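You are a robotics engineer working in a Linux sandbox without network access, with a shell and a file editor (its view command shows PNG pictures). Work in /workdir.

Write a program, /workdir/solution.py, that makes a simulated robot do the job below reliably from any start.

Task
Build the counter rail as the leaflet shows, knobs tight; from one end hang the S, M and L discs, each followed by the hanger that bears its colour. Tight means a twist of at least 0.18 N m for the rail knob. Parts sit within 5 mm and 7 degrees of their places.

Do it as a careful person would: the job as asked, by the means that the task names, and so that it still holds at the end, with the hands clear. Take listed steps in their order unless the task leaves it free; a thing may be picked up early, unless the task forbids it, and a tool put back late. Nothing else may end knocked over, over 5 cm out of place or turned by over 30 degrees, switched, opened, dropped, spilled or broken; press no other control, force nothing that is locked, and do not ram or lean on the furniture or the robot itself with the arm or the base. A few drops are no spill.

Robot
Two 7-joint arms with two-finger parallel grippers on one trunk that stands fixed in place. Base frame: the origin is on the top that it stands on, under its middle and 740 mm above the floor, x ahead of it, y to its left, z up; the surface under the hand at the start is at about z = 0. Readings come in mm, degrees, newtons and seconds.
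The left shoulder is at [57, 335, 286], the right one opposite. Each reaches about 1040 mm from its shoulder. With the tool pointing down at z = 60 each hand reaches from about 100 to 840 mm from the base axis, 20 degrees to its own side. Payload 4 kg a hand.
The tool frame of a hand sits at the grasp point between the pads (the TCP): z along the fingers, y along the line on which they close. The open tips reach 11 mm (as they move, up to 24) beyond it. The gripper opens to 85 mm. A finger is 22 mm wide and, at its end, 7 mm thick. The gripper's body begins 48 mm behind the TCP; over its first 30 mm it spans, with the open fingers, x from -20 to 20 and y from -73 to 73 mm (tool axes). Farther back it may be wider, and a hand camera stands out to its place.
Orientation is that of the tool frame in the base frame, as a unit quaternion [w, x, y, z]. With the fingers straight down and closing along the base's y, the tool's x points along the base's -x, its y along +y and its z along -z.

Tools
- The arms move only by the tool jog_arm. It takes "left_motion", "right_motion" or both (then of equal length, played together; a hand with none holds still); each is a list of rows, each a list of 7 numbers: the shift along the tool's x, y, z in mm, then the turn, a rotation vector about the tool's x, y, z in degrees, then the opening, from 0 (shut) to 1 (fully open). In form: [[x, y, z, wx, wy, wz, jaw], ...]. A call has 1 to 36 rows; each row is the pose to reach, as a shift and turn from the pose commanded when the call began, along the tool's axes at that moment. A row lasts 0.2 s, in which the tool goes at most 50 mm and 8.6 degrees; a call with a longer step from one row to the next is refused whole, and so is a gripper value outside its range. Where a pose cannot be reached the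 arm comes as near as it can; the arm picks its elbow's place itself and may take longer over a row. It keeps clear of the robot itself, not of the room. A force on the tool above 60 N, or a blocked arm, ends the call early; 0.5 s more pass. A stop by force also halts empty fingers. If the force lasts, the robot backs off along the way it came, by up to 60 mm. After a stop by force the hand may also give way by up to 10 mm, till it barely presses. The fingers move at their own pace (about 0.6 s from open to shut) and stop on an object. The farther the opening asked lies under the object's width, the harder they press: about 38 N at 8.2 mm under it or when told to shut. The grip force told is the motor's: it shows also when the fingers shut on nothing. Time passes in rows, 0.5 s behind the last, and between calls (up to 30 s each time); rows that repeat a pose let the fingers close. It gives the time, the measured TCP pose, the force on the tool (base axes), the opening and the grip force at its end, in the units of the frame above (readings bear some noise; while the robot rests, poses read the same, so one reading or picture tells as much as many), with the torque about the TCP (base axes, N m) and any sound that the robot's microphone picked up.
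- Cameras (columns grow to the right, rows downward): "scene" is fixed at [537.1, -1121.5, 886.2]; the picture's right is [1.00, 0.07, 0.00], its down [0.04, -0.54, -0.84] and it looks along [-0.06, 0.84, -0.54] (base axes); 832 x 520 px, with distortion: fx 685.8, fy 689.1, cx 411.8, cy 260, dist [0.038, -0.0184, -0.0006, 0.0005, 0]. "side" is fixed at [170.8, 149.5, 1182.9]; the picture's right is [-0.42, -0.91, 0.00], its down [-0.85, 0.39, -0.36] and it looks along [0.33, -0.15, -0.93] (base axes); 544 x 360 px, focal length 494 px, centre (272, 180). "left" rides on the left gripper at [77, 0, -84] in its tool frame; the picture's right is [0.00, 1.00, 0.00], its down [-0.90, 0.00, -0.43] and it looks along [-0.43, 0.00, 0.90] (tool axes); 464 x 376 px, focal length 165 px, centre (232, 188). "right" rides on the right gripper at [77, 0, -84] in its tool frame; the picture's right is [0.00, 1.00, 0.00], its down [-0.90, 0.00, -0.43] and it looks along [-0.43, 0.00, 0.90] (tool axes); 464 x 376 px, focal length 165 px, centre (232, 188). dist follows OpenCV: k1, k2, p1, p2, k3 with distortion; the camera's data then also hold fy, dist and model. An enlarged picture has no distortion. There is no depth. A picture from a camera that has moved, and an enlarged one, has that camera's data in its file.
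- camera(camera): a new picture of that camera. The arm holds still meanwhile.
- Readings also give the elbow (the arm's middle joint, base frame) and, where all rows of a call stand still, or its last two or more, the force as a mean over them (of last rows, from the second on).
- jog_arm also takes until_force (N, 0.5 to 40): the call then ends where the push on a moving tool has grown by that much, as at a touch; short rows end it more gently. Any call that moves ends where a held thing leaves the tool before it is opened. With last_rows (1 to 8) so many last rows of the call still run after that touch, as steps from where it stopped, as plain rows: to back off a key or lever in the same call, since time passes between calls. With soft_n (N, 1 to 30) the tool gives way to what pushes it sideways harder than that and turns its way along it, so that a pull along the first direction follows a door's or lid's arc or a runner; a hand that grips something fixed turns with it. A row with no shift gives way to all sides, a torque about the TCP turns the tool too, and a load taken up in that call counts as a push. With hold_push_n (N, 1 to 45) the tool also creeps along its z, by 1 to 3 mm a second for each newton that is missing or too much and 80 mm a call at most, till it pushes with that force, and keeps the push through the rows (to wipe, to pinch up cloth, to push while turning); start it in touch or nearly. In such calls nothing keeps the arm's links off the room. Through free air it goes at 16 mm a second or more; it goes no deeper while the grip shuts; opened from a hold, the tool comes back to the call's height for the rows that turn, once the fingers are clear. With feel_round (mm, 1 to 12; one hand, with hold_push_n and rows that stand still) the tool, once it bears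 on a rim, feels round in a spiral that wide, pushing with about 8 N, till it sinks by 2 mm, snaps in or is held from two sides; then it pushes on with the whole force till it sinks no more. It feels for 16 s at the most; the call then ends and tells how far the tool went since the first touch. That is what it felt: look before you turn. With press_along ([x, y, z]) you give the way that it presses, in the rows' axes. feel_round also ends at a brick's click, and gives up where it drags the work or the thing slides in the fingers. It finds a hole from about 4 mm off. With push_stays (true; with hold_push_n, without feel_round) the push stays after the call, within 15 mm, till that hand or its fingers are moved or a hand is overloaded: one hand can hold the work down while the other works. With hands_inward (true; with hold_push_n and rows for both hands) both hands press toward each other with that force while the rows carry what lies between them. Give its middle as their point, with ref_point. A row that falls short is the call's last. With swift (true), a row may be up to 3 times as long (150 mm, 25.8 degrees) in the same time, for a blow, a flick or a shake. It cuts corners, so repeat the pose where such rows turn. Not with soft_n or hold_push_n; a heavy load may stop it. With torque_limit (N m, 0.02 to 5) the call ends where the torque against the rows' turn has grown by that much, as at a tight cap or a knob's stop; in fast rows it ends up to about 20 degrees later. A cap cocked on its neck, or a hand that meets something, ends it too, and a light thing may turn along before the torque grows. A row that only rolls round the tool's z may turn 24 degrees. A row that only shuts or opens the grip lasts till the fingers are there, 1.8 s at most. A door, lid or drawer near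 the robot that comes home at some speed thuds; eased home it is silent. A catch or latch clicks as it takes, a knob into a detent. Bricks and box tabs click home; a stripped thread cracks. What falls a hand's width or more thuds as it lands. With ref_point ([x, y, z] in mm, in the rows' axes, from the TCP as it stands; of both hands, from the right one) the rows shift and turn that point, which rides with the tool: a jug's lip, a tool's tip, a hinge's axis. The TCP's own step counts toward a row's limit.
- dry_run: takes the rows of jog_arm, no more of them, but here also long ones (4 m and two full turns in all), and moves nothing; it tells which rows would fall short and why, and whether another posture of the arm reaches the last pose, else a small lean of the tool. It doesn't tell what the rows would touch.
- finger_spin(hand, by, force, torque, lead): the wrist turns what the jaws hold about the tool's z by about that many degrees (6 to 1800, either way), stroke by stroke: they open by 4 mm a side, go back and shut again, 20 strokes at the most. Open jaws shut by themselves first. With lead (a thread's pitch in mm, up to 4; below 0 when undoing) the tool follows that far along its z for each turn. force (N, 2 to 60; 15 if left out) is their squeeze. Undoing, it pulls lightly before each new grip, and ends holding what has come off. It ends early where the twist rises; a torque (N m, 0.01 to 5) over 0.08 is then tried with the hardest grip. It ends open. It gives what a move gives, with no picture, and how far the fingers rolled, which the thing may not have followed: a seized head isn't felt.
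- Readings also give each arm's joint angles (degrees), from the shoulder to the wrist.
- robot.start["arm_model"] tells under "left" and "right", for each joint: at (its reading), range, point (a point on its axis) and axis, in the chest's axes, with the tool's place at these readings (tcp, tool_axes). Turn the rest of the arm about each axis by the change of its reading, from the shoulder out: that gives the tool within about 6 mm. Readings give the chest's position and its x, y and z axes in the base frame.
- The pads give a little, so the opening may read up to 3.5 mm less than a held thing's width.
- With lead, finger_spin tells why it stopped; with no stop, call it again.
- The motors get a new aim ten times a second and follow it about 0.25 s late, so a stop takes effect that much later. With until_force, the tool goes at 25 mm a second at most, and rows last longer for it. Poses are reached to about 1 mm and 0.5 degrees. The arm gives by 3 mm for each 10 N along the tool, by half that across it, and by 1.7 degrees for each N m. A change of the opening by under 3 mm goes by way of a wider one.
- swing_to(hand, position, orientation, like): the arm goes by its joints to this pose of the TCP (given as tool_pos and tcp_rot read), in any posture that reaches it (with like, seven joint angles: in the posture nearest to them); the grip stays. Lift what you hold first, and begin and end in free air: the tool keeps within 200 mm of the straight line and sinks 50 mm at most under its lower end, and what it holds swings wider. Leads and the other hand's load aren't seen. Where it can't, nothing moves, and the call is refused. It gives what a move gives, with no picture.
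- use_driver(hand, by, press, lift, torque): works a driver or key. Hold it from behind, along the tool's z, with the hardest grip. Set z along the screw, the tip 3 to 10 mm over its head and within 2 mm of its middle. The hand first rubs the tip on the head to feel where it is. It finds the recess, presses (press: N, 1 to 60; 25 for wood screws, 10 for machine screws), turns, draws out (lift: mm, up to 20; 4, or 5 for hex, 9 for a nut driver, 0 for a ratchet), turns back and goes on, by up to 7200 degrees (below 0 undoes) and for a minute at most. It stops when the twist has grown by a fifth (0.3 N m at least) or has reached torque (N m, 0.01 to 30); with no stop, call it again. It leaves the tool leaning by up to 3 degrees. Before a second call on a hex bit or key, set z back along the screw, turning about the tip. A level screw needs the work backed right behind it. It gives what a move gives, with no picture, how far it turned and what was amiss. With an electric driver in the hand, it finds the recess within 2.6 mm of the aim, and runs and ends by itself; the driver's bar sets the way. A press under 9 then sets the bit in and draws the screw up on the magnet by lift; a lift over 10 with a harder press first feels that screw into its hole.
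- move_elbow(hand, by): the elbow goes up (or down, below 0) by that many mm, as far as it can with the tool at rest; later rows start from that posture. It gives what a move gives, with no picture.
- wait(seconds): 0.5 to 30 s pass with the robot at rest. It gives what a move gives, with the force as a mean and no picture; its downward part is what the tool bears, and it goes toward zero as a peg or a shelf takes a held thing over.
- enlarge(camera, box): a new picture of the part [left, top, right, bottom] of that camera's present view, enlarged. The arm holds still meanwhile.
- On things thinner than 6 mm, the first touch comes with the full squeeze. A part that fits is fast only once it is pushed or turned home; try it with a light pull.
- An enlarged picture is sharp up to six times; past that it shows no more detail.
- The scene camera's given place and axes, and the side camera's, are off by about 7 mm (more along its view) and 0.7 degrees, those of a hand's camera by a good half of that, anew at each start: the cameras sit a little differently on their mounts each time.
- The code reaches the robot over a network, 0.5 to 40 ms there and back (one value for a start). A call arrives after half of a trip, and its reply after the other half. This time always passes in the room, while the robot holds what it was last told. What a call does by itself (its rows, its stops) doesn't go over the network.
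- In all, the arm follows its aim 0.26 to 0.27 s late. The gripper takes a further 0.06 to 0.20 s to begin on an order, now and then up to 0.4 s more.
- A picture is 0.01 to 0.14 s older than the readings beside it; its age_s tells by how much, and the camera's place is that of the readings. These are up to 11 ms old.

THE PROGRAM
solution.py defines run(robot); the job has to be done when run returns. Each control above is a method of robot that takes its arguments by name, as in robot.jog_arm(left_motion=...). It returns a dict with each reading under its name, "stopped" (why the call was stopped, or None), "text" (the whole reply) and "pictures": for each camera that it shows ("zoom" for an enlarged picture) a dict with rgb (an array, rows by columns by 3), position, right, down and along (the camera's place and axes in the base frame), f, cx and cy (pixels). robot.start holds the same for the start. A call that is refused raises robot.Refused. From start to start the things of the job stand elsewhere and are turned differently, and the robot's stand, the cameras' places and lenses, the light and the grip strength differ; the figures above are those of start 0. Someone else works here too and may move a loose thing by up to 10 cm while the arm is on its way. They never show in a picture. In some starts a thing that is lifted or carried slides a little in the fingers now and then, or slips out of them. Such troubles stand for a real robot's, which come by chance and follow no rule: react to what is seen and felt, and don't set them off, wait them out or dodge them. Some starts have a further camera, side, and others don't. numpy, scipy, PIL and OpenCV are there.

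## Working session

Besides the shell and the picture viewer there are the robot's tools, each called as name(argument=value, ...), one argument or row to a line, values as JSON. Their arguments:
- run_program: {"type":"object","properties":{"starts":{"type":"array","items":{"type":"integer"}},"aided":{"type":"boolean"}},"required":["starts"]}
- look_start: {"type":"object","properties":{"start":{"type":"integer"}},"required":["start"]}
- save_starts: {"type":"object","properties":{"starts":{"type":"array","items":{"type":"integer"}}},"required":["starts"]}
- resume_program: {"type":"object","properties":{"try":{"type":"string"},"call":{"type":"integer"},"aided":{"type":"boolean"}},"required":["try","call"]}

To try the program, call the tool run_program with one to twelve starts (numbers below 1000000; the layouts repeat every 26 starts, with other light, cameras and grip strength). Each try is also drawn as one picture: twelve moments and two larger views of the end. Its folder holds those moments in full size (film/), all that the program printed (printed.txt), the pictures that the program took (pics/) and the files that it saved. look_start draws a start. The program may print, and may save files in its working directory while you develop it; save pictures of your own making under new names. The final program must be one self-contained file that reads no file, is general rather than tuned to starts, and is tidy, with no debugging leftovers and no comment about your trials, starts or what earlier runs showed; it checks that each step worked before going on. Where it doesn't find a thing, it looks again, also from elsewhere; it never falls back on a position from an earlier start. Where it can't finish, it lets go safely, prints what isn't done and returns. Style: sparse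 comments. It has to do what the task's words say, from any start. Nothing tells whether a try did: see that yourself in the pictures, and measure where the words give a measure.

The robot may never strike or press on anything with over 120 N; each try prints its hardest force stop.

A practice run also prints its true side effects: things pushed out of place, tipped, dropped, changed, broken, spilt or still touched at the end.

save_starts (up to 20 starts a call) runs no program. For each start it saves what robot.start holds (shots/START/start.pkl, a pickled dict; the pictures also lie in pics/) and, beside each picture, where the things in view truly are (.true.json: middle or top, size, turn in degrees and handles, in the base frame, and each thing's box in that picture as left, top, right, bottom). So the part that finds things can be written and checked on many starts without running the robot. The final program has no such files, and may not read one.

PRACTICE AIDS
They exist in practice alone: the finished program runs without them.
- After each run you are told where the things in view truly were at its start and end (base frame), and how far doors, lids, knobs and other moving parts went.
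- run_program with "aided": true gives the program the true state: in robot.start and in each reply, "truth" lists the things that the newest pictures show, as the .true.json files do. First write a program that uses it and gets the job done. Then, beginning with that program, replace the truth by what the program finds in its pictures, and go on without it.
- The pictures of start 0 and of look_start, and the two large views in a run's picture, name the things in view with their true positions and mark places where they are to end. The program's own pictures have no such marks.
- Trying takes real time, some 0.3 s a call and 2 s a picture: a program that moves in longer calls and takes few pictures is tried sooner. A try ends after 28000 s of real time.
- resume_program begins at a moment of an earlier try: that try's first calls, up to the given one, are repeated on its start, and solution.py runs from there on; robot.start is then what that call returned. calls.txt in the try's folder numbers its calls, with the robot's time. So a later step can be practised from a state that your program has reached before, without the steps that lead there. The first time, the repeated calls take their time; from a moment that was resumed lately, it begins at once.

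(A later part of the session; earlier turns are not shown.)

```bash
cd /workdir; cat src/b_shapes.py src/b_sight.py src/b_survey.py
```

```text
# Shapes

def skin(rings, hollow=False):
    """Samples the edges of a surface given as rings of points: (point, two facet normals, length) per row."""
    rings = np.asarray(rings, float)
    ahead = np.roll(rings, -1, 1)
    facets = unit(np.cross(ahead[:-1] - rings[1:], ahead[1:] - rings[:-1])) * (-1 if hollow else 1)
    middles = rings.mean(1)
    caps = [np.broadcast_to(unit(middles[a] - middles[b]), rings[:1].shape) for a, b in ((0, 1), (-1, -2))]
    capped = np.concatenate([caps[0], facets, caps[1]])
    edges = [(rings, ahead, capped[:-1], capped[1:]), (rings[:-1], rings[1:], np.roll(facets, 1, 1), facets)]
    a, b, n1, n2 = (np.vstack([edge[k].reshape(-1, 3) for edge in edges]) for k in range(4))
    length = norm(b - a, axis=1)
    counts = np.maximum(np.ceil(length / np.clip(length / 25, 2.5, 15)), 1).astype(int)
    row = np.repeat(np.arange(len(a)), counts)
    t = np.concatenate([(np.arange(n) + 0.5) / n for n in counts])[:, None]
    return np.c_[a[row] + (b - a)[row] * t, n1[row], n2[row], (length / counts)[row]]


def prism(outline, low, high, frame=np.eye(4), hollow=False):
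    return skin([apply(frame, [(x, y, z) for x, y in outline]) for z in (low, high)], hollow)


def arc(radius, first=0, last=345, count=24):
    a = np.radians(np.linspace(first, last, count))
    return radius * np.c_[np.cos(a), np.sin(a)]


def oblong(x, y):
    return [(x, y), (-x, y), (-x, -y), (x, -y)]


def lathe(profile):
    return skin([[(x, y, z) for x, y in arc(radius, 0, 350, 36)] for radius, z in profile])


def dense(line, step=5):
    line = np.asarray(line, float)
    return np.vstack([np.linspace(a, b, int(np.ceil(norm(b - a) / step)), endpoint=False) for a, b in zip(line, line[1:])] + [line[-1:]])


def wire(line, radius=3):
    along = unit(np.gradient(line, axis=0))
    across = np.cross(along, [1, 0, 0])
    return skin([p + np.outer(arc(radius, 0, 330, 12)[:, 0], [1, 0, 0]) + np.outer(arc(radius, 0, 330, 12)[:, 1], a) for p, a in zip(line, across)])


def grid(*axes):
    return np.array(list(itertools.product(*axes)), float)


FACING_X = turn(z=90) @ turn(x=90)
SOCKETS, NOTCHES = (-190, 190), (-125, -75, -25, 25, 75, 125)


class Shape:
    """`skins` are (ink, edges), fitted to pictures. `marks` are (ink, points, weight), for the search.
    `close_ups` are (point, size in mm) that are worth a picture. `twins` are lists of poses that look much the same
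    from afar. `core` are the middles of 3 mm balls that hide what is behind them."""

    def __init__(self, skins, marks, close_ups, twins=(), core=NOTHING):
        self.skins, self.marks, self.close_ups, self.twins, self.core = skins, marks, close_ups, twins, core
        points = np.vstack([edges[:, :3] for _, edges in skins] + [marks[0][1]])
        self.points = points[np.unique(np.round(points / 3), axis=0, return_index=True)[1]]

    def hides(self, points, eye):
        way = unit(eye - points)
        ahead = way @ self.core.T - (way * points).sum(1)[:, None]
        return ((ahead > 5) & (cdist(points, self.core, 'sqeuclidean') - ahead ** 2 < 2.8 ** 2)).any(1)


def foot_shape():
    frames = [prism(oblong(half, half), 40.9, 41, shift(x), hollow) for x in SOCKETS for half, hollow in ((14.1, False), (9.1, True))]
    rim = np.vstack([grid(range(-200, 201, 25), (-67, 67), [41]), grid((-230, 230), (-40, 0, 40), [41])])
    return Shape([('bright', np.vstack(frames))],
                 [('wood', grid(range(-210, 211, 30), (-45, -22, 22, 45), [41]), 1), ('wood', rim, -1)],
                 [((x, 0, 41), 80) for x in SOCKETS])


def upright_shape():
    body = np.vstack([prism(oblong(8, 8), -180, 0), prism(arc(3), 0, 31)])
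    body[:, 9] *= np.where(body[:, 2] > -1, 4, 1)
    ends = [flip @ shift(z=z) for flip in (np.eye(4), shift(z=-165) @ turn(x=180)) for z in (0, -8, 8, -16, 16, -24, 24, -32, 32)]
    return Shape([('any', body)],
                 [('metal', grid([0], [0], range(-175, 31, 10)), 1), ('plumb', grid((-7, 7), (-7, 7), range(-150, 0, 15)), 2)],
                 [((0, 0, 8), 70), ((0, 0, -120), 170)],
                 [[turn(z=a) for a in (0, 30, 60)], ends])


def bar_shape():
    top = [(x + dx, z) for x in NOTCHES[::-1] for dx, z in ((6.5, 10), (4, 7.5), (4, 3), (-4, 3), (-4, 7.5), (-6.5, 10))]
    pieces = [prism([(-180, -10), (180, -10), (180, 10), *top, (-180, 10)], -4, 4, turn(x=90))]
    pieces += [prism(arc(11), -10, 10, shift(x)) for x in SOCKETS] + [prism(arc(3.9), 9.9, 10, shift(x), True) for x in SOCKETS]
    body = np.vstack(pieces)
    body[:, 9] *= np.where(body[:, 9] < 5, 2, 0.5)
    marks = np.vstack([grid(range(-180, 181, 10), [0], [8]), grid((-197, -190, 190, 197), (-7, 7), [8])])
    return Shape([('any', body)], [('metal', marks, 1)], [((-150, 0, 5), 140), ((0, 0, 5), 170), ((150, 0, 5), 140)],
                 [[shift(z=z) @ turn(x=a) @ shift(z=-z) for a in range(0, 360, 30) for z in (0, 8, -8)],
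                  [shift(x) @ turn(x=a) for x in (0, -7, 7, -14, 14, -50, 50) for a in (0, 180)]])


def knob_shape():
    profile = [(8.5, -14), (10.9, -11.6), (12.5, -9), (13.5, -5.5), (14, -2), (13.9, 2.5), (12.5, 6.8), (10, 10.5), (7.2, 12.7), (4, 14)]
    ring = np.c_[arc(24, 0, 315, 8), np.zeros(8)]
    return Shape([('dark', lathe(0.985 * np.array(profile)))], [('dark', grid((-7, 7), (-7, 7), (-5, 5)), 1), ('dark', ring, -1)], [((0, 0, 0), 60)])


def disc_shape(colour):
    outline = [*arc(38, -78, 258, 56), (-4.5, -30), (-4.5, 6), (4.5, 6), (4.5, -30)]
    face = np.vstack([arc(33, -60, 240, 16), arc(20, -45, 225, 8)])
    return Shape([(colour, prism(outline, -2, 2, FACING_X))], [(colour, np.c_[np.zeros(24), face], 1)], [((0, 0, 0), 125)],
                 [[turn(x=a) for a in range(0, 360, 15)]])


def hanger_outline(span):
    return [(0, -65.5), (0.45 * span, -75.5), (span - 5, -102.5), (span, -113.5), (span - 7, -124.5), (0, -124.5)]


def hanger_shape(colour, span):
    half = hanger_outline(span)
    loop = half + [(-y, z) for y, z in half[-2::-1]]
    lines = [dense([(0, y, z) for y, z in line], step) for line, step in ((loop, 8), ([(0, -42), (0, -30.5), *arc(20, -30, 205, 20)], 4))]
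    return Shape([('blue', np.vstack([wire(line) for line in lines])), (colour, prism(oblong(7, 7), -61.5, -43.5))],
                 [('blue', np.vstack(lines)[::2], 1), (colour, grid((-4, 4), (-4, 4), (-57, -48)), 0.8)],
                 [((0, 0, -20), 120), ((0, 0, -65), 320)],
                 [[np.eye(4), turn(z=180)]],
                 np.vstack([dense(line, 3) for line in lines] + [grid((-4, 0, 4), (-4, 0, 4), range(-58, -45, 4))]))


FOOT, UPRIGHT, BAR, KNOB = foot_shape(), upright_shape(), bar_shape(), knob_shape()


def fingertips(width):
    return np.interp(width, [0, 28, 52, 70, 85], [24, 23.5, 21, 17, 11])


def gripper(width):
    """Boxes (low corner, high corner) that hold the hand, in the tool frame."""
    gap, tip = width / 2, fingertips(width)
    finger = [((-11, gap, tip - 38), (11, gap + 7.5, tip)), ((-13, gap + 6, tip - 38), (13, gap + 15, tip - 18)),
              ((-18, gap * 0.8 + 2, tip - 56), (18, gap * 0.8 + 38, tip - 38)), ((-19, gap * 0.4 + 4, -55), (19, gap * 0.4 + 56, tip - 56))]
    finger += [((a[0], -b[1], a[2]), (b[0], -a[1], b[2])) for a, b in finger]
    return np.array(finger + [((-20, -68, -80), (20, 68, -50)), ((-42, -46, -330), (42, 46, -80)), ((42, -24, -135), (98, 24, -88))])


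def block(low, high, step=7):
    return grid(*[np.linspace(a, b, int((b - a) / step) + 2) for a, b in zip(low, high)])


@functools.cache
def hand_points(width):
    return np.vstack([block(low, high, max(7, min(high - low) / 4)) for low, high in gripper(width)])


def inside(boxes, points, margin):
    low, high = boxes[:, 0] - margin, boxes[:, 1] + margin
    near = points[((points > low.min(0)) & (points < high.max(0))).all(1), None]
    return ((near > low) & (near < high)).all(2).any()


def corners(boxes):
    return boxes[:, list(itertools.product((0, 1), repeat=3)), range(3)].reshape(-1, 3)


# Sight

TINTS = {'blue': (-0.5, -0.5, 1), 'green': (-0.7, 1, -0.3), 'red': (1, -0.7, -0.3), 'yellow': (0.4, 0.6, -1), 'dark': (-1, -0.5, 0)}


def ramp(value, zero, one):
    return np.clip((value - zero) / (one - zero), 0, 1)


def sample(image, pixels):
    flat = np.clip(pixels - 0.5, -5, 5000).astype(np.float32)
    return cv2.remap(image, flat[..., 0], flat[..., 1], cv2.INTER_LINEAR, borderMode=cv2.BORDER_REPLICATE)


class View:
    """A picture with its camera, and with the hands as they stood."""

    def __init__(self, picture, hands, owner=None):
        self.f, self.centre = float(picture['f']), np.float32([picture['cx'], picture['cy']])
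        self.picture, self.size, self.owner = picture['rgb'], picture['rgb'].shape[1::-1], owner
        self.given = shift(*picture['position'])
        self.given[:3, :3] = Rotation.from_matrix(np.c_[picture['right'], picture['down'], picture['along']]).as_matrix()
        if owner:
            self.given = placed(self.given @ inv(CAMERA), owner.read('tool_pos')) @ CAMERA
        self.blockers = [(inv(hand.pose()), gripper(hand.read('gripper_width'))[:-1 if hand is owner else None]) for hand in hands]

    def frame(self):
        return self.given @ self.owner.mount if self.owner else self.given

    def rgb(self):
        return cv2.GaussianBlur(np.float32(self.picture), (0, 0), 0.7) * np.float32(self.owner.balance if self.owner else 1) + 4

    def project(self, points):
        to_camera = inv(self.frame()).astype(points.dtype)
        local = points @ to_camera[:3, :3].T + to_camera[:3, 3]
        return self.centre + self.f * local[..., :2] / np.maximum(local[..., 2:], 1)

    def sees(self, points):
        pixels = self.project(points)
        seen = ((pixels > 3) & (pixels < np.array(self.size) - 3)).all(-1)
        for to_tool, boxes in self.blockers:
            eye = apply(to_tool, self.frame()[:3, 3])
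            ray = apply(to_tool, points[seen]) - eye + 1e-6
            t = (boxes[:, :, None] - eye) / ray
            enter, leave = t.min(1).max(-1), t.max(1).min(-1)
            seen[seen] = ~((enter < leave) & (leave > 0) & (enter < 1 - 4 / norm(ray, axis=1))).any(0)
        return seen

    def clear(self):
        """1 where the picture shows the room, 0 at its rim and on the hands."""
        rows, columns = np.mgrid[2:self.size[1]:4, 2:self.size[0]:4]
        rays = np.dstack([(np.dstack([columns, rows]) - self.centre) / self.f, np.ones(rows.shape)])
        return cv2.resize(self.sees(apply(self.frame(), 2000 * rays)).astype(np.float32), self.size)

    def ink(self, name):
        """How much each pixel looks like that material, from 0 to 1."""
        rgb = self.rgb()
        r, g, b = cv2.split(rgb)
        hue, saturation, value = cv2.split(cv2.cvtColor(rgb, cv2.COLOR_RGB2HSV))
        hue, light = hue - 360 * (hue > 180), np.log(value * (1 - saturation))
        return {
            'blue': lambda: ramp(1 - np.maximum(r, g) / b, 0.08, 0.4),
            'green': lambda: ramp(1 - np.maximum(r, b) / g, 0.06, 0.4),
            'red': lambda: ramp(saturation, 0.5, 0.7) * ramp(abs(hue), 14, 8),
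            'yellow': lambda: ramp(saturation, 0.55, 0.8) * ramp(abs(hue - 50), 20, 12),
            'wood': lambda: ramp(saturation, 0.15, 0.3) * ramp(abs(hue - 13), 17, 10),
            'dark': lambda: ramp(value / np.percentile(value, 85), 0.7, 0.35) * ramp(r - b, 55, 25),
            'metal': lambda: ramp(cv2.morphologyEx(light, cv2.MORPH_TOPHAT, np.ones((31, 31), np.uint8)), 0.15, 0.45) * ramp(saturation, 0.3, 0.15),
            'plumb': self.plumb,
        }[name]().astype(np.float32)

    def plumb(self):
        """Edges that could be upright lines."""
        rows, columns = np.indices(self.size[::-1])
        x, y, z = self.frame()[2, :3]
        way, slope = unit(np.dstack([x * self.f - z * (columns - self.centre[0]), y * self.f - z * (rows - self.centre[1])])), self.slope('any')
        return ramp(abs(slope[..., 0] * way[..., 1] - slope[..., 1] * way[..., 0]) - 3 * abs((slope * way).sum(-1)), 0.03, 0.15)

    @functools.lru_cache(maxsize=44)
    def slope(self, name):
        """The gradient toward that material; for 'any', that of whichever of brightness and warmth changes most."""
        rgb, gate = self.rgb(), 1
        light = np.log(rgb + 10)
        if name == 'any':
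            layers = [light[..., 0] * 5, light[..., 2] * 5, (light[..., 0] - light[..., 2]) * 9]
        elif name == 'bright':
            layers = [light.min(2) * 1.5]
        else:
            layers = [rgb @ np.float32(TINTS[name]) * float(3 / np.percentile(rgb, 85))]
            gate = cv2.dilate(self.ink(name), np.ones((7, 7), np.uint8))[..., None]
        slopes = np.array([np.stack(np.gradient(cv2.GaussianBlur(layer, (0, 0), 0.8))[::-1], -1) for layer in layers])
        return gate * np.take_along_axis(slopes, norm(slopes, axis=-1).argmax(0)[None, ..., None], 0)[0]

    def match(self, shape, pose, reach):
        """Pairs the shape's outline with edges up to `reach` mm away. Rows: point, outward way, offset, pixel size,
        edge strength, length."""
        eye, rows = apply(inv(pose), self.frame()[:3, 3]), [np.zeros((0, 10))]
        for ink, edges in shape.skins:
            sight = eye - edges[:, :3]
            front1, front2 = (edges[:, 3:6] * sight).sum(1), (edges[:, 6:9] * sight).sum(1)
            keep = front1 * front2 < 0
            if ink == 'any':
                keep |= (front1 > 0) & (front2 > 0) & ((edges[:, 3:6] * edges[:, 6:9]).sum(1) < 0.8)
            keep[keep] = self.sees(apply(pose, edges[keep, :3])) & ~shape.hides(edges[keep, :3], eye)
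            if not keep.any():
                continue
            edges, sight, front1, front2 = edges[keep], sight[keep], front1[keep, None], front2[keep, None]
            points = apply(pose, edges[:, :3])
            outward = unit((edges[:, 3:6] * front2 - edges[:, 6:9] * front1) * np.sign(front2 - front1)) @ pose[:3, :3].T
            pixels = self.project(points)
            step = self.project(points + 0.1 * outward) - pixels
            size, way = 0.1 / np.maximum(norm(step, axis=1), 1e-3), unit(step)
            span = reach + 1.5 * size[:, None]
            offsets = np.linspace(-1, 1, int(np.clip(2.5 * np.median(span / size[:, None]), 9, 90))) * span
            slope = sample(self.slope(ink), pixels[:, None] + (offsets / size[:, None])[..., None] * way[:, None])
            across = -(slope * way[:, None]).sum(-1)
            aslant = abs(slope[..., 0] * way[:, None, 1] - slope[..., 1] * way[:, None, 0])
            strength = np.maximum((abs(across) if ink == 'any' else across) - 0.7 * aslant, 0)
            before, here, after = strength[:, :-2], strength[:, 1:-1], strength[:, 2:]
            peaks = (here >= before) * (here > after) * here / (here + 0.05)
            best = np.arange(len(points)), (peaks * np.exp(-(offsets[:, 1:-1] / span) ** 2)).argmax(1)
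            fraction = (after - before)[best] / np.maximum(2 * (2 * here - before - after)[best], 1e-6)
            offset = offsets[:, 1:-1][best] + np.clip(fraction, -0.5, 0.5) * (offsets[:, 1] - offsets[:, 0])
            length = edges[:, 9] * norm(np.cross(unit(np.cross(edges[:, 3:6], edges[:, 6:9])), unit(sight)), axis=1)
            rows.append(np.c_[points, outward, offset, size, peaks[best], length])
        return np.vstack(rows)


def equations(rows, origin):
    """What matched edges say about a step of the shape: (Jacobian, offsets, weights)."""
    jacobian = np.c_[rows[:, 3:6], np.radians(np.cross(rows[:, :3] - origin, rows[:, 3:6]))]
    return jacobian, rows[:, 6], rows[:, 8] ** 2 * rows[:, 9] / (0.3 + rows[:, 7]) ** 2 / 10


def solve(jacobian, offsets, weights, slack, spread, pull=0):
    """Robust least squares; `spread` is how far each unknown is expected to stray, `pull` where to."""
    step, stiffness = np.zeros(jacobian.shape[1]), 1 / np.asarray(spread, float) ** 2
    for _ in range(3):
        w = weights / (1 + ((offsets - jacobian @ step) / slack) ** 2)
        step = np.linalg.solve((jacobian.T * w) @ jacobian + np.diag(stiffness), jacobian.T @ (w * offsets) + stiffness * pull)
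    return step


def support(shape, pose, views):
    """The share of the visible outline that lies on edges."""
    rows = np.vstack([view.match(shape, pose, 0.8) for view in views])
    weights = rows[:, 9] / (0.3 + rows[:, 7])
    return (weights * rows[:, 8] * np.exp(-(rows[:, 6] / (0.45 + 0.8 * rows[:, 7])) ** 2)).sum() / (weights.sum() + 8)


def refine(shape, pose, views, spread, axes, reaches=(5, 4, 3, 2, 1.3, 0.8)):
    """`spread` is how far the pose may be off, along and about `axes`. The outline may also swell a little."""
    guess, basis = pose, np.kron(np.eye(2), axes[:3, :3])
    for reach in reaches:
        rows = np.vstack([view.match(shape, pose, reach) for view in views])
        jacobian, offsets, weights = equations(rows, pose[:3, 3])
        step = solve(np.c_[jacobian @ basis, np.ones(len(rows))], offsets, weights, reach / 2.5 + 0.4 * rows[:, 7],
                     [*spread, 0.15], np.r_[between(pose, guess) @ basis, 0])
        pose = nudged(pose, basis @ step[:6])
    return pose


def fit(shape, guesses, views, spread, axes=np.eye(4)):
    """The best pose near any of the guesses, with its support. The first guess has the benefit of the doubt."""
    poses = [refine(shape, guess, views, spread, axes) for guess in guesses]
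    scores = np.array([support(shape, pose, views) for pose in poses])
    best = np.argmax(scores * np.r_[1.06, np.ones(len(poses) - 1)])
    return poses[best], scores[best]


def scattered(pose, spread, count, axes=np.eye(4)):
    """The pose, and guesses strewn round it."""
    steps = np.random.default_rng(0).normal(size=(count, 6)) * spread @ np.kron(np.eye(2), axes[:3, :3].T)
    return [pose] + [nudged(pose, step) for step in steps]


def settle(shape, pose, views, spread, twins=()):
    """Fits a rough pose, trying its twins and then its surroundings for as long as that helps."""
    for _ in range(3):
        last = pose
        for choices in twins:
            pose, _ = fit(shape, [pose @ twin for twin in choices], views, spread)
        pose, score = fit(shape, scattered(pose, np.array(spread) / 1.5, 6), views, spread)
        if norm(pose[:3, 3] - last[:3, 3]) < 1.5:
            break
    return pose, score


def calibrate(hands, foot, views):
    """Finds the foot and how the hand cameras sit on their mounts, from views of the sockets."""
    poses = [fit(FOOT, [shift(x, y) @ foot for x, y, _ in grid((0, -14, -7, 7, 14), (0, -14, -7, 7, 14), [0])],
                 [view], (30, 30, 0.1, 0.01, 0.01, 0.01)) for view in views]
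    views, poses = zip(*[(view, pose) for view, (pose, score) in zip(views, poses) if score > 0.4] or [((), ())])
    if any(sum(getattr(view, 'owner', None) is hand for view in views) < 4 for hand in hands):
        raise Trouble('the sockets were not seen often enough')
    seen_as = [inv(view.frame()) @ pose for view, pose in zip(views, poses)]
    for reach in (8, 6, 4, 2, 1.3, 0.8, 0.8):
        blocks = []
        for view, relative in zip(views, seen_as):
            pose = view.frame() @ relative if reach > 3 else foot
            rows = view.match(FOOT, pose, min(reach, 2))
            points = apply(foot @ inv(pose), rows[:, :3])
            rows[:, 6] += ((rows[:, :3] - points) * rows[:, 3:6]).sum(1)
            jacobian, offsets, weights = equations(rows, foot[:3, 3])
            by_camera = -equations(rows, view.frame()[:3, 3])[0] @ np.kron(np.eye(2), view.frame()[:3, :3])
            blocks.append(np.c_[jacobian, *(by_camera * (view.owner is hand) for hand in hands), offsets, weights])
        system = np.vstack(blocks)
        pull = np.concatenate([np.zeros(6)] + [between(hand.mount, np.eye(4)) for hand in hands])
        step = solve(system[:, :-2], *system[:, -2:].T, reach if reach > 3 else reach / 2,
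                     [30, 30, 5, 1e-4, 1e-4, 5] + [4, 4, 4, 0.6, 0.6, 0.6] * len(hands), pull)
        foot = nudged(foot, step[:6])
        for hand, own in zip(hands, step[6:].reshape(-1, 6)):
            hand.mount = hand.mount @ shift(*own[:3]) @ turn(*own[3:])
    if support(FOOT, foot, views) < 0.55:
        raise Trouble('the views of the sockets do not agree')
    return foot


class Survey:
    """Where each material is in the space over the table, as far as the views agree on it."""
    CELL, SIZE, CORNER = 6, (210, 135, 44), (-630, -240, 0)

    def __init__(self, views, frame, inks):
        self.views, self.frame, self.region = views, frame @ shift(*self.CORNER), True
        floor = np.float32(apply(self.frame, grid(*map(range, self.SIZE[:2]), [0]) * self.CELL)).reshape(*self.SIZE[:2], 3)
        totals = np.zeros((len(inks) + 1, *self.SIZE), np.float32)
        for view in views:
            width, clear = 2 * int(view.f / 150 * (view.owner is not None)) + 1, view.clear()
            layers = np.dstack([cv2.dilate(view.ink(ink), np.ones((width, width), np.uint8)) * clear for ink in inks] + [clear])
            for level in range(self.SIZE[2]):
                totals[..., level] += sample(layers, view.project(floor + np.float32(UP * level * self.CELL))).transpose(2, 0, 1)
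        totals[:-1] /= totals[-1] + 1.5
        self.volumes = dict(zip(inks, np.square(totals, out=totals)))
        for ink in {'metal', 'dark', 'plumb'} & set(inks):
            flanks = ((7, 7, 1), (1, 7, 7), (7, 1, 7))[:3 if ink == 'plumb' else 1]
            self.volumes[ink] -= np.max([ndimage.grey_opening(self.volumes[ink], size) for size in flanks], axis=0)

    def keep_to_board(self):
        x, y, _ = (index * self.CELL + corner for index, corner in zip(np.indices(self.SIZE, sparse=True), self.CORNER))
        self.region = (abs(x) < 450) & (y < 125)

    def discount(self, earlier):
        """Leaves what is new since an earlier survey."""
        for ink, volume in self.volumes.items():
            np.maximum(volume - ndimage.maximum_filter(earlier.volumes[ink], 3), 0, out=volume)

    def cells(self, points):
        index = np.round(apply(inv(self.frame), points) / self.CELL).astype(int)
        return tuple(np.clip(index[..., k], 0, n - 1) for k, n in enumerate(self.SIZE))

    def erase(self, shape, pose):
        mask = np.zeros(self.SIZE, bool)
        mask[self.cells(apply(pose, shape.points))] = True
        mask = ndimage.binary_dilation(mask, iterations=2)
        for volume in self.volumes.values():
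            volume[mask] = 0

    def search(self, shape, height=None, count=12):
        """Likely (pose, score) of the shape: random poses climb toward its materials. With `height` it stands upright there."""
        rng, n, middle = np.random.default_rng(0), 2400, shape.points.mean(0)
        ink, points, _ = shape.marks[0]
        weights = sum(self.volumes[ink] for ink, _, weight in shape.marks if weight > 0).astype(float) ** 3 * self.region + 1e-12
        if height is not None:
            levels = np.arange(self.SIZE[2]) * self.CELL - height
            weights *= (levels > points[:, 2].min() - 5) & (levels < points[:, 2].max() + 5)
        seeds = np.unravel_index(rng.choice(weights.size, n, p=weights.ravel() / weights.sum()), self.SIZE)
        pivots, spots = points[rng.integers(len(points), size=n)], apply(self.frame, np.transpose(seeds) * self.CELL)
        turnable, movable = np.ones((2, 3)) if height is None else (UP, 1 - UP)
        if height is not None:
            spots[:, 2] = self.frame[2, 3] + height + pivots[:, 2]
        turns = Rotation.from_quat(rng.normal(size=(n, 4)) * [*turnable, 1])

        def score(turns, spots):
            total = 0
            for ink, points, weight in shape.marks:
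                world = (points - pivots[:, None]) @ turns.as_matrix().transpose(0, 2, 1) + spots[:, None]
                total += weight * (volumes[ink][self.cells(world)] * (world[..., 2] > self.frame[2, 3] - 4)).mean(1)
            return total

        for blur, keep in ((1.5, 900), (0.8, 500), (0.4, 500)):
            volumes = {ink: ndimage.gaussian_filter(self.volumes[ink] * self.region, blur) for ink, _, _ in shape.marks}
            scores = score(turns, spots)
            for _ in range(40):
                jolt = rng.normal(size=(2, *spots.shape)) * blur * rng.uniform(0.1, 1, (2, len(spots), 1)) ** 2
                tried = Rotation.from_rotvec(0.4 * jolt[0] * turnable) * turns, spots + 10 * jolt[1] * movable
                better = np.maximum(scores, score(*tried))
                won, scores = (better > scores)[:, None], better
                turns, spots = Rotation.from_quat(np.where(won, tried[0].as_quat(), turns.as_quat())), np.where(won, tried[1], spots)
            order, crowds = np.argsort(-scores), collections.defaultdict(itertools.count)
            places = ((turns.apply(middle - pivots) + spots) // 50)[order]
            best = order[[next(crowds[tuple(place)]) < keep / 15 for place in places]][:keep]
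            turns, spots, pivots, scores = turns[best], spots[best], pivots[best], scores[best]
        found = []
        for rotation, spot, pivot, merit in zip(turns, spots, pivots, scores):
            pose = shift(*spot) @ turn(*rotation.as_rotvec(degrees=True)) @ shift(*-pivot)
            if len(found) < count and merit >= 0.45 * scores[0] and all(norm(apply(pose, middle) - apply(other, middle)) > 20 for other, _ in found):
                found.append((pose, merit))
        return found
```

```bash
cd /workdir; cat dev/trace.py dev/cfg.py dev/drop3.py dev/rp.sh dev/rep.sh dev/ed.py dev/show.py; ls runs | tail -30
```

```text
import pickle, traceback, time
np.set_printoptions(suppress=True, precision=1, linewidth=220)
LOG, JOB, PICS = [], [], open('pics.bin', 'wb')
_init, _view, _run = Job.__init__, View.__init__, run
def __init(self, robot): _init(self, robot); JOB.append(self)
def __view(self, picture, hands, owner=None):
    _view(self, picture, hands, owner); self.n = len(LOG)
    at = PICS.tell(); pickle.dump(picture['rgb'], PICS); PICS.flush()
    LOG.append(dict(at=at, pic={k: v for k, v in picture.items() if k != 'rgb'}, hand=owner and owner.name, tools={h.name: (h.pose(), float(h.read('gripper_width'))) for h in hands}, t=hands[0].readings['t'], truth=hands[0].readings.get('truth')))
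Job.__init__, View.__init__ = __init, __view
NOTES = []
def note(what, part, *rest):
    job = JOB[0]; out = []
    for r in rest:
        if isinstance(r, np.ndarray) and r.shape == (4, 4): out.append(between(np.eye(4), inv(job.foot) @ r))
        elif isinstance(r, list): out.append(f'pics {r[0].n}-{r[-1].n}' if r else 'no pics')
        elif isinstance(r, (float, np.floating)): out.append(f'{r:.2f}')
        else: out.append(r)
    NOTES.append((what, getattr(part, 'name', None), [[v.n for v in r] if isinstance(r, list) else r for r in rest], len(LOG)))
    print(f"{job.readings['t']:6.0f} {what:7s}", getattr(part, 'name', part), *out)
STATES = []
def state(job):
    return dict(t=job.readings['t'], foot=job.foot, fixtures=job.fixtures, tight=[p.name for p in job.tight],
                parts=[(p.name, p.station, p.pose, p.held, p.hand and p.hand.name, None) for p in job.parts],
                hands=[{k: getattr(h, k) for k in ('aim', 'jaw', 'mount', 'holds', 'balance', 'posture')} for h in job.hands])
_advance = Job.advance
_call = Hand.call
def __call(self, control, **a):
    if control == 'move_elbow': print(f"{self.readings['t']:6.0f} elbow", self.name, self.read('joint angles').round(), end=' ')
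    r = _call(self, control, **a)
    if control == 'move_elbow': print(self.read('joint angles').round())
    if 'out of reach' in r['text'] and control != 'move_elbow' or 'blocked' in r['text']: print(f"{self.readings['t']:6.0f} SHORT", self.name, between(np.eye(4), inv(JOB[0].foot if JOB[0].foot is not None else np.eye(4)) @ self.pose()).round(), self.read('joint angles').round())
    return r
Hand.call = __call
def __advance(self, part):
    STATES.append(pickle.loads(pickle.dumps(state(self)))); return _advance(self, part)
Job.advance = __advance
def run(robot):
    try: _run(robot)
    except Exception: print(traceback.format_exc())
    finally:
        job = JOB[0]
        pickle.dump(dict(log=LOG, notes=NOTES, states=STATES, foot=job.foot, mounts={h.name: (h.mount, h.balance) for h in job.hands}), open('log.pkl', 'wb'))
        print('RSS', __import__('resource').getrusage(0).ru_maxrss // 1024, 'CPU', int(time.process_time()))
        print('END', job.readings['t'], [p.name for p in job.parts if not job.in_place(p)], '\n' * 2500)

SALT, LAST, CAP = 'd', 10, 2300
def WHICH(rng): return rng.sample([5, 6, 7], 2) + rng.sample([8, 9, 10], 2)

import random, sys
ARM = {'rows': None, 'todo': None}
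_play = Hand.play
def __play(self, poses, **options):
    if ARM['rows'] is not None and self.holds:
        if ARM['rows'] < len(poses):
            n, ARM['rows'] = ARM['rows'], None
            if n > 12: _play(self, poses[:n - 12], **options); poses, n = poses[n - 12:], 12
            rows = [[*between(np.eye(4), inv(self.aim) @ T).tolist(), (0 if k < n else (self.holds + 6) / 85)] for k, T in enumerate((poses + poses[-1:] * 4)[:n + 4])]
            self.call('jog_arm', **{f'{self.name}_motion': rows}); self.aim = poses[:n + 4][-1]
            print(f"{self.readings['t']:6.0f} FORCED DROP at", between(np.eye(4), inv(JOB[0].foot) @ poses[min(n + 1, len(poses) - 1)] @ JOB[0].load(self).held)[:3])
            poses = poses[n + 4:][:10] or [self.aim]; poses = poses + poses[-1:] * (5 - len(poses))
        else:
            ARM['rows'] -= len(poses)
    return _play(self, poses, **options)
Hand.play = __play
_go = Job.go
def __go(self, hand, goal, jaw=None, lanes=()):
    part = self.load(hand)
    if ARM['todo'] is None and self.hangers:
        ARM['rng'] = random.Random(str(self.left.posture) + str(self.right.posture) + SALT); ARM['todo'] = [self.parts[k] for k in WHICH(ARM['rng'])]
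    if part and part in ARM['todo'] and (part not in self.knobs or goal[2, 3] > 150):
        ARM['todo'].remove(part); ARM['rows'] = ARM['rng'].randint(0, {Hanger: 44, Disc: 29, Bar: 18}.get(type(part), 45 if part is self.knobs[0] else 30 if part is self.uprights[0] else 14 if part in self.uprights else 24))
    _go(self, hand, goal, jaw, lanes)
Job.go = __go
def tighten(self, knob): self.tight.add(knob)
Job.tighten = tighten; Knob.seated = 234.5; Knob.play = 3
_in_place, _adv2, COUNT = Job.in_place, Job.advance, collections.Counter()
def in_place(self, part): return (part in SKIPPED or self.parts.index(part) > LAST and bool(self.hangers) and IN_BUILD()) or _in_place(self, part)
def IN_BUILD():
    f = sys._getframe(2)
    return f.f_code.co_name == 'build' or f.f_back.f_code.co_name == 'build' and f.f_code.co_name == '<genexpr>'
SKIPPED = set()
Job.in_place = in_place
def adv(self, part):
    COUNT[part] += 1
    if self.readings['t'] > CAP: raise DeadEnd('time cap')
    try:
        if COUNT[part] > 9: raise DeadEnd('steps')
        _adv2(self, part)
    except DeadEnd as e:
        print('GAVE UP', part.name, e)
        lost = self.lost() or [part]
        if part.hand or any(p not in (*self.discs, *self.hangers, *self.knobs) for p in lost): raise
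        for p in lost:
            SKIPPED.add(p); p.pose = shift(z=-900) if p.pose is None else p.pose
Job.advance = adv
_res = Job.look_over
def res(self, stands):
    n, skipped = len(LOG), {p: p.pose for p in SKIPPED}
    if len(stands) < 4: return []
    if self.readings['t'] > CAP or COUNT[self.readings['t'] // 1e9, tuple(self.lost())] > 1: raise DeadEnd('searches')
    COUNT[0, tuple(self.lost())] += 1
    for p in SKIPPED: p.sure = -1
    try: return _res(self, stands)
    finally:
        seen = {}
        for e in LOG[n:]:
            for t in e['truth'] or []: seen[t['name'], tuple(np.round(np.array(t['centre']) / 15))] = t
        for t in seen.values():
            if any(k in t['name'] for k in ('knob', 'disc', 'upright', 'bar', 'hanger')) and not (t['tilt'] < 5 and any(p.pose is not None and norm((p.pose[:3, 3] - t['centre'])[:2]) < 6 for p in self.parts)):
                note('TRUTH', None, t['name'], apply(inv(self.foot), t['centre']), 'yaw', wrap(t['yaw'] - 45.), 'tilt', t['tilt'], n)
Job.look_over = res
awk -v b=${2:-0} -v c=${3:-99999} '$1+0>0{t=$1} t>=b&&t<=c' runs/$1/printed.txt | grep -v -E '^$|^ +[0-9]+ (still|seek|letters|spin'"${4}"')' | sed -E 's/ +/ /g; s/(-?[0-9]+)\.[0-9]? /\1 /g; s/the part slipped in the fingers/slip/; s/\[ /[/g; s/ pics.*//' | cut -c1-110 | uniq
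for d in runs/$1_start*; do echo "== $d"; grep -v '^$' $d/printed.txt | grep -v -E '^ +[0-9]+ (spot|feel|lower|seek|spin|letters|still'"$2"')|^The rail|^Not done|^RSS|^ +(File|try|stage|~|self|if )|^Traceback|^TypeE|^RuntimeE|: the part slipped' | sed -E 's/ +/ /g; s/(-?[0-9]+)\.[0-9]? /\1 /g; s/(first|second) (upright|knob)/\2/; s/the part slipped in the fingers/slip/' | cut -c1-${3:-125}; done
def sub(f,a,b):
    f='/workdir/src/'+f+'.py' if '/' not in f else f
    s=open(f).read(); assert s.count(a)==1,(f,a,s.count(a)); open(f,'w').write(s.replace(a,b))
exec(open('/workdir/dev/off2.py').read())
G=Log(sys.argv[1]); idx=eval(sys.argv[2]); ims=[]
for i in idx:
    items=[(shape_of(n),r[0]) for w,n,r,_ in G.notes if w in('spot','feel') and r[0] is not None and i in r[2]]
    ims.append(draw(G[i],items[:1],str(i)))
montage(ims,int(sys.argv[3]) if len(sys.argv)>3 else 4,'pics/m.png',float(sys.argv[4]) if len(sys.argv)>4 else 0.75)
034_start38
034_start46
035_start10
035_start29
035_start3
035_start36
035_start4
035_start5
035_start6
035_start7
035_start8
035_start9
036_start10
036_start29
036_start3
036_start36
036_start4
036_start5
036_start6
036_start7
036_start8
036_start9
037_start100
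037_start101
037_start102
037_start103
037_start104
037_start105
037_start106
037_start107
```

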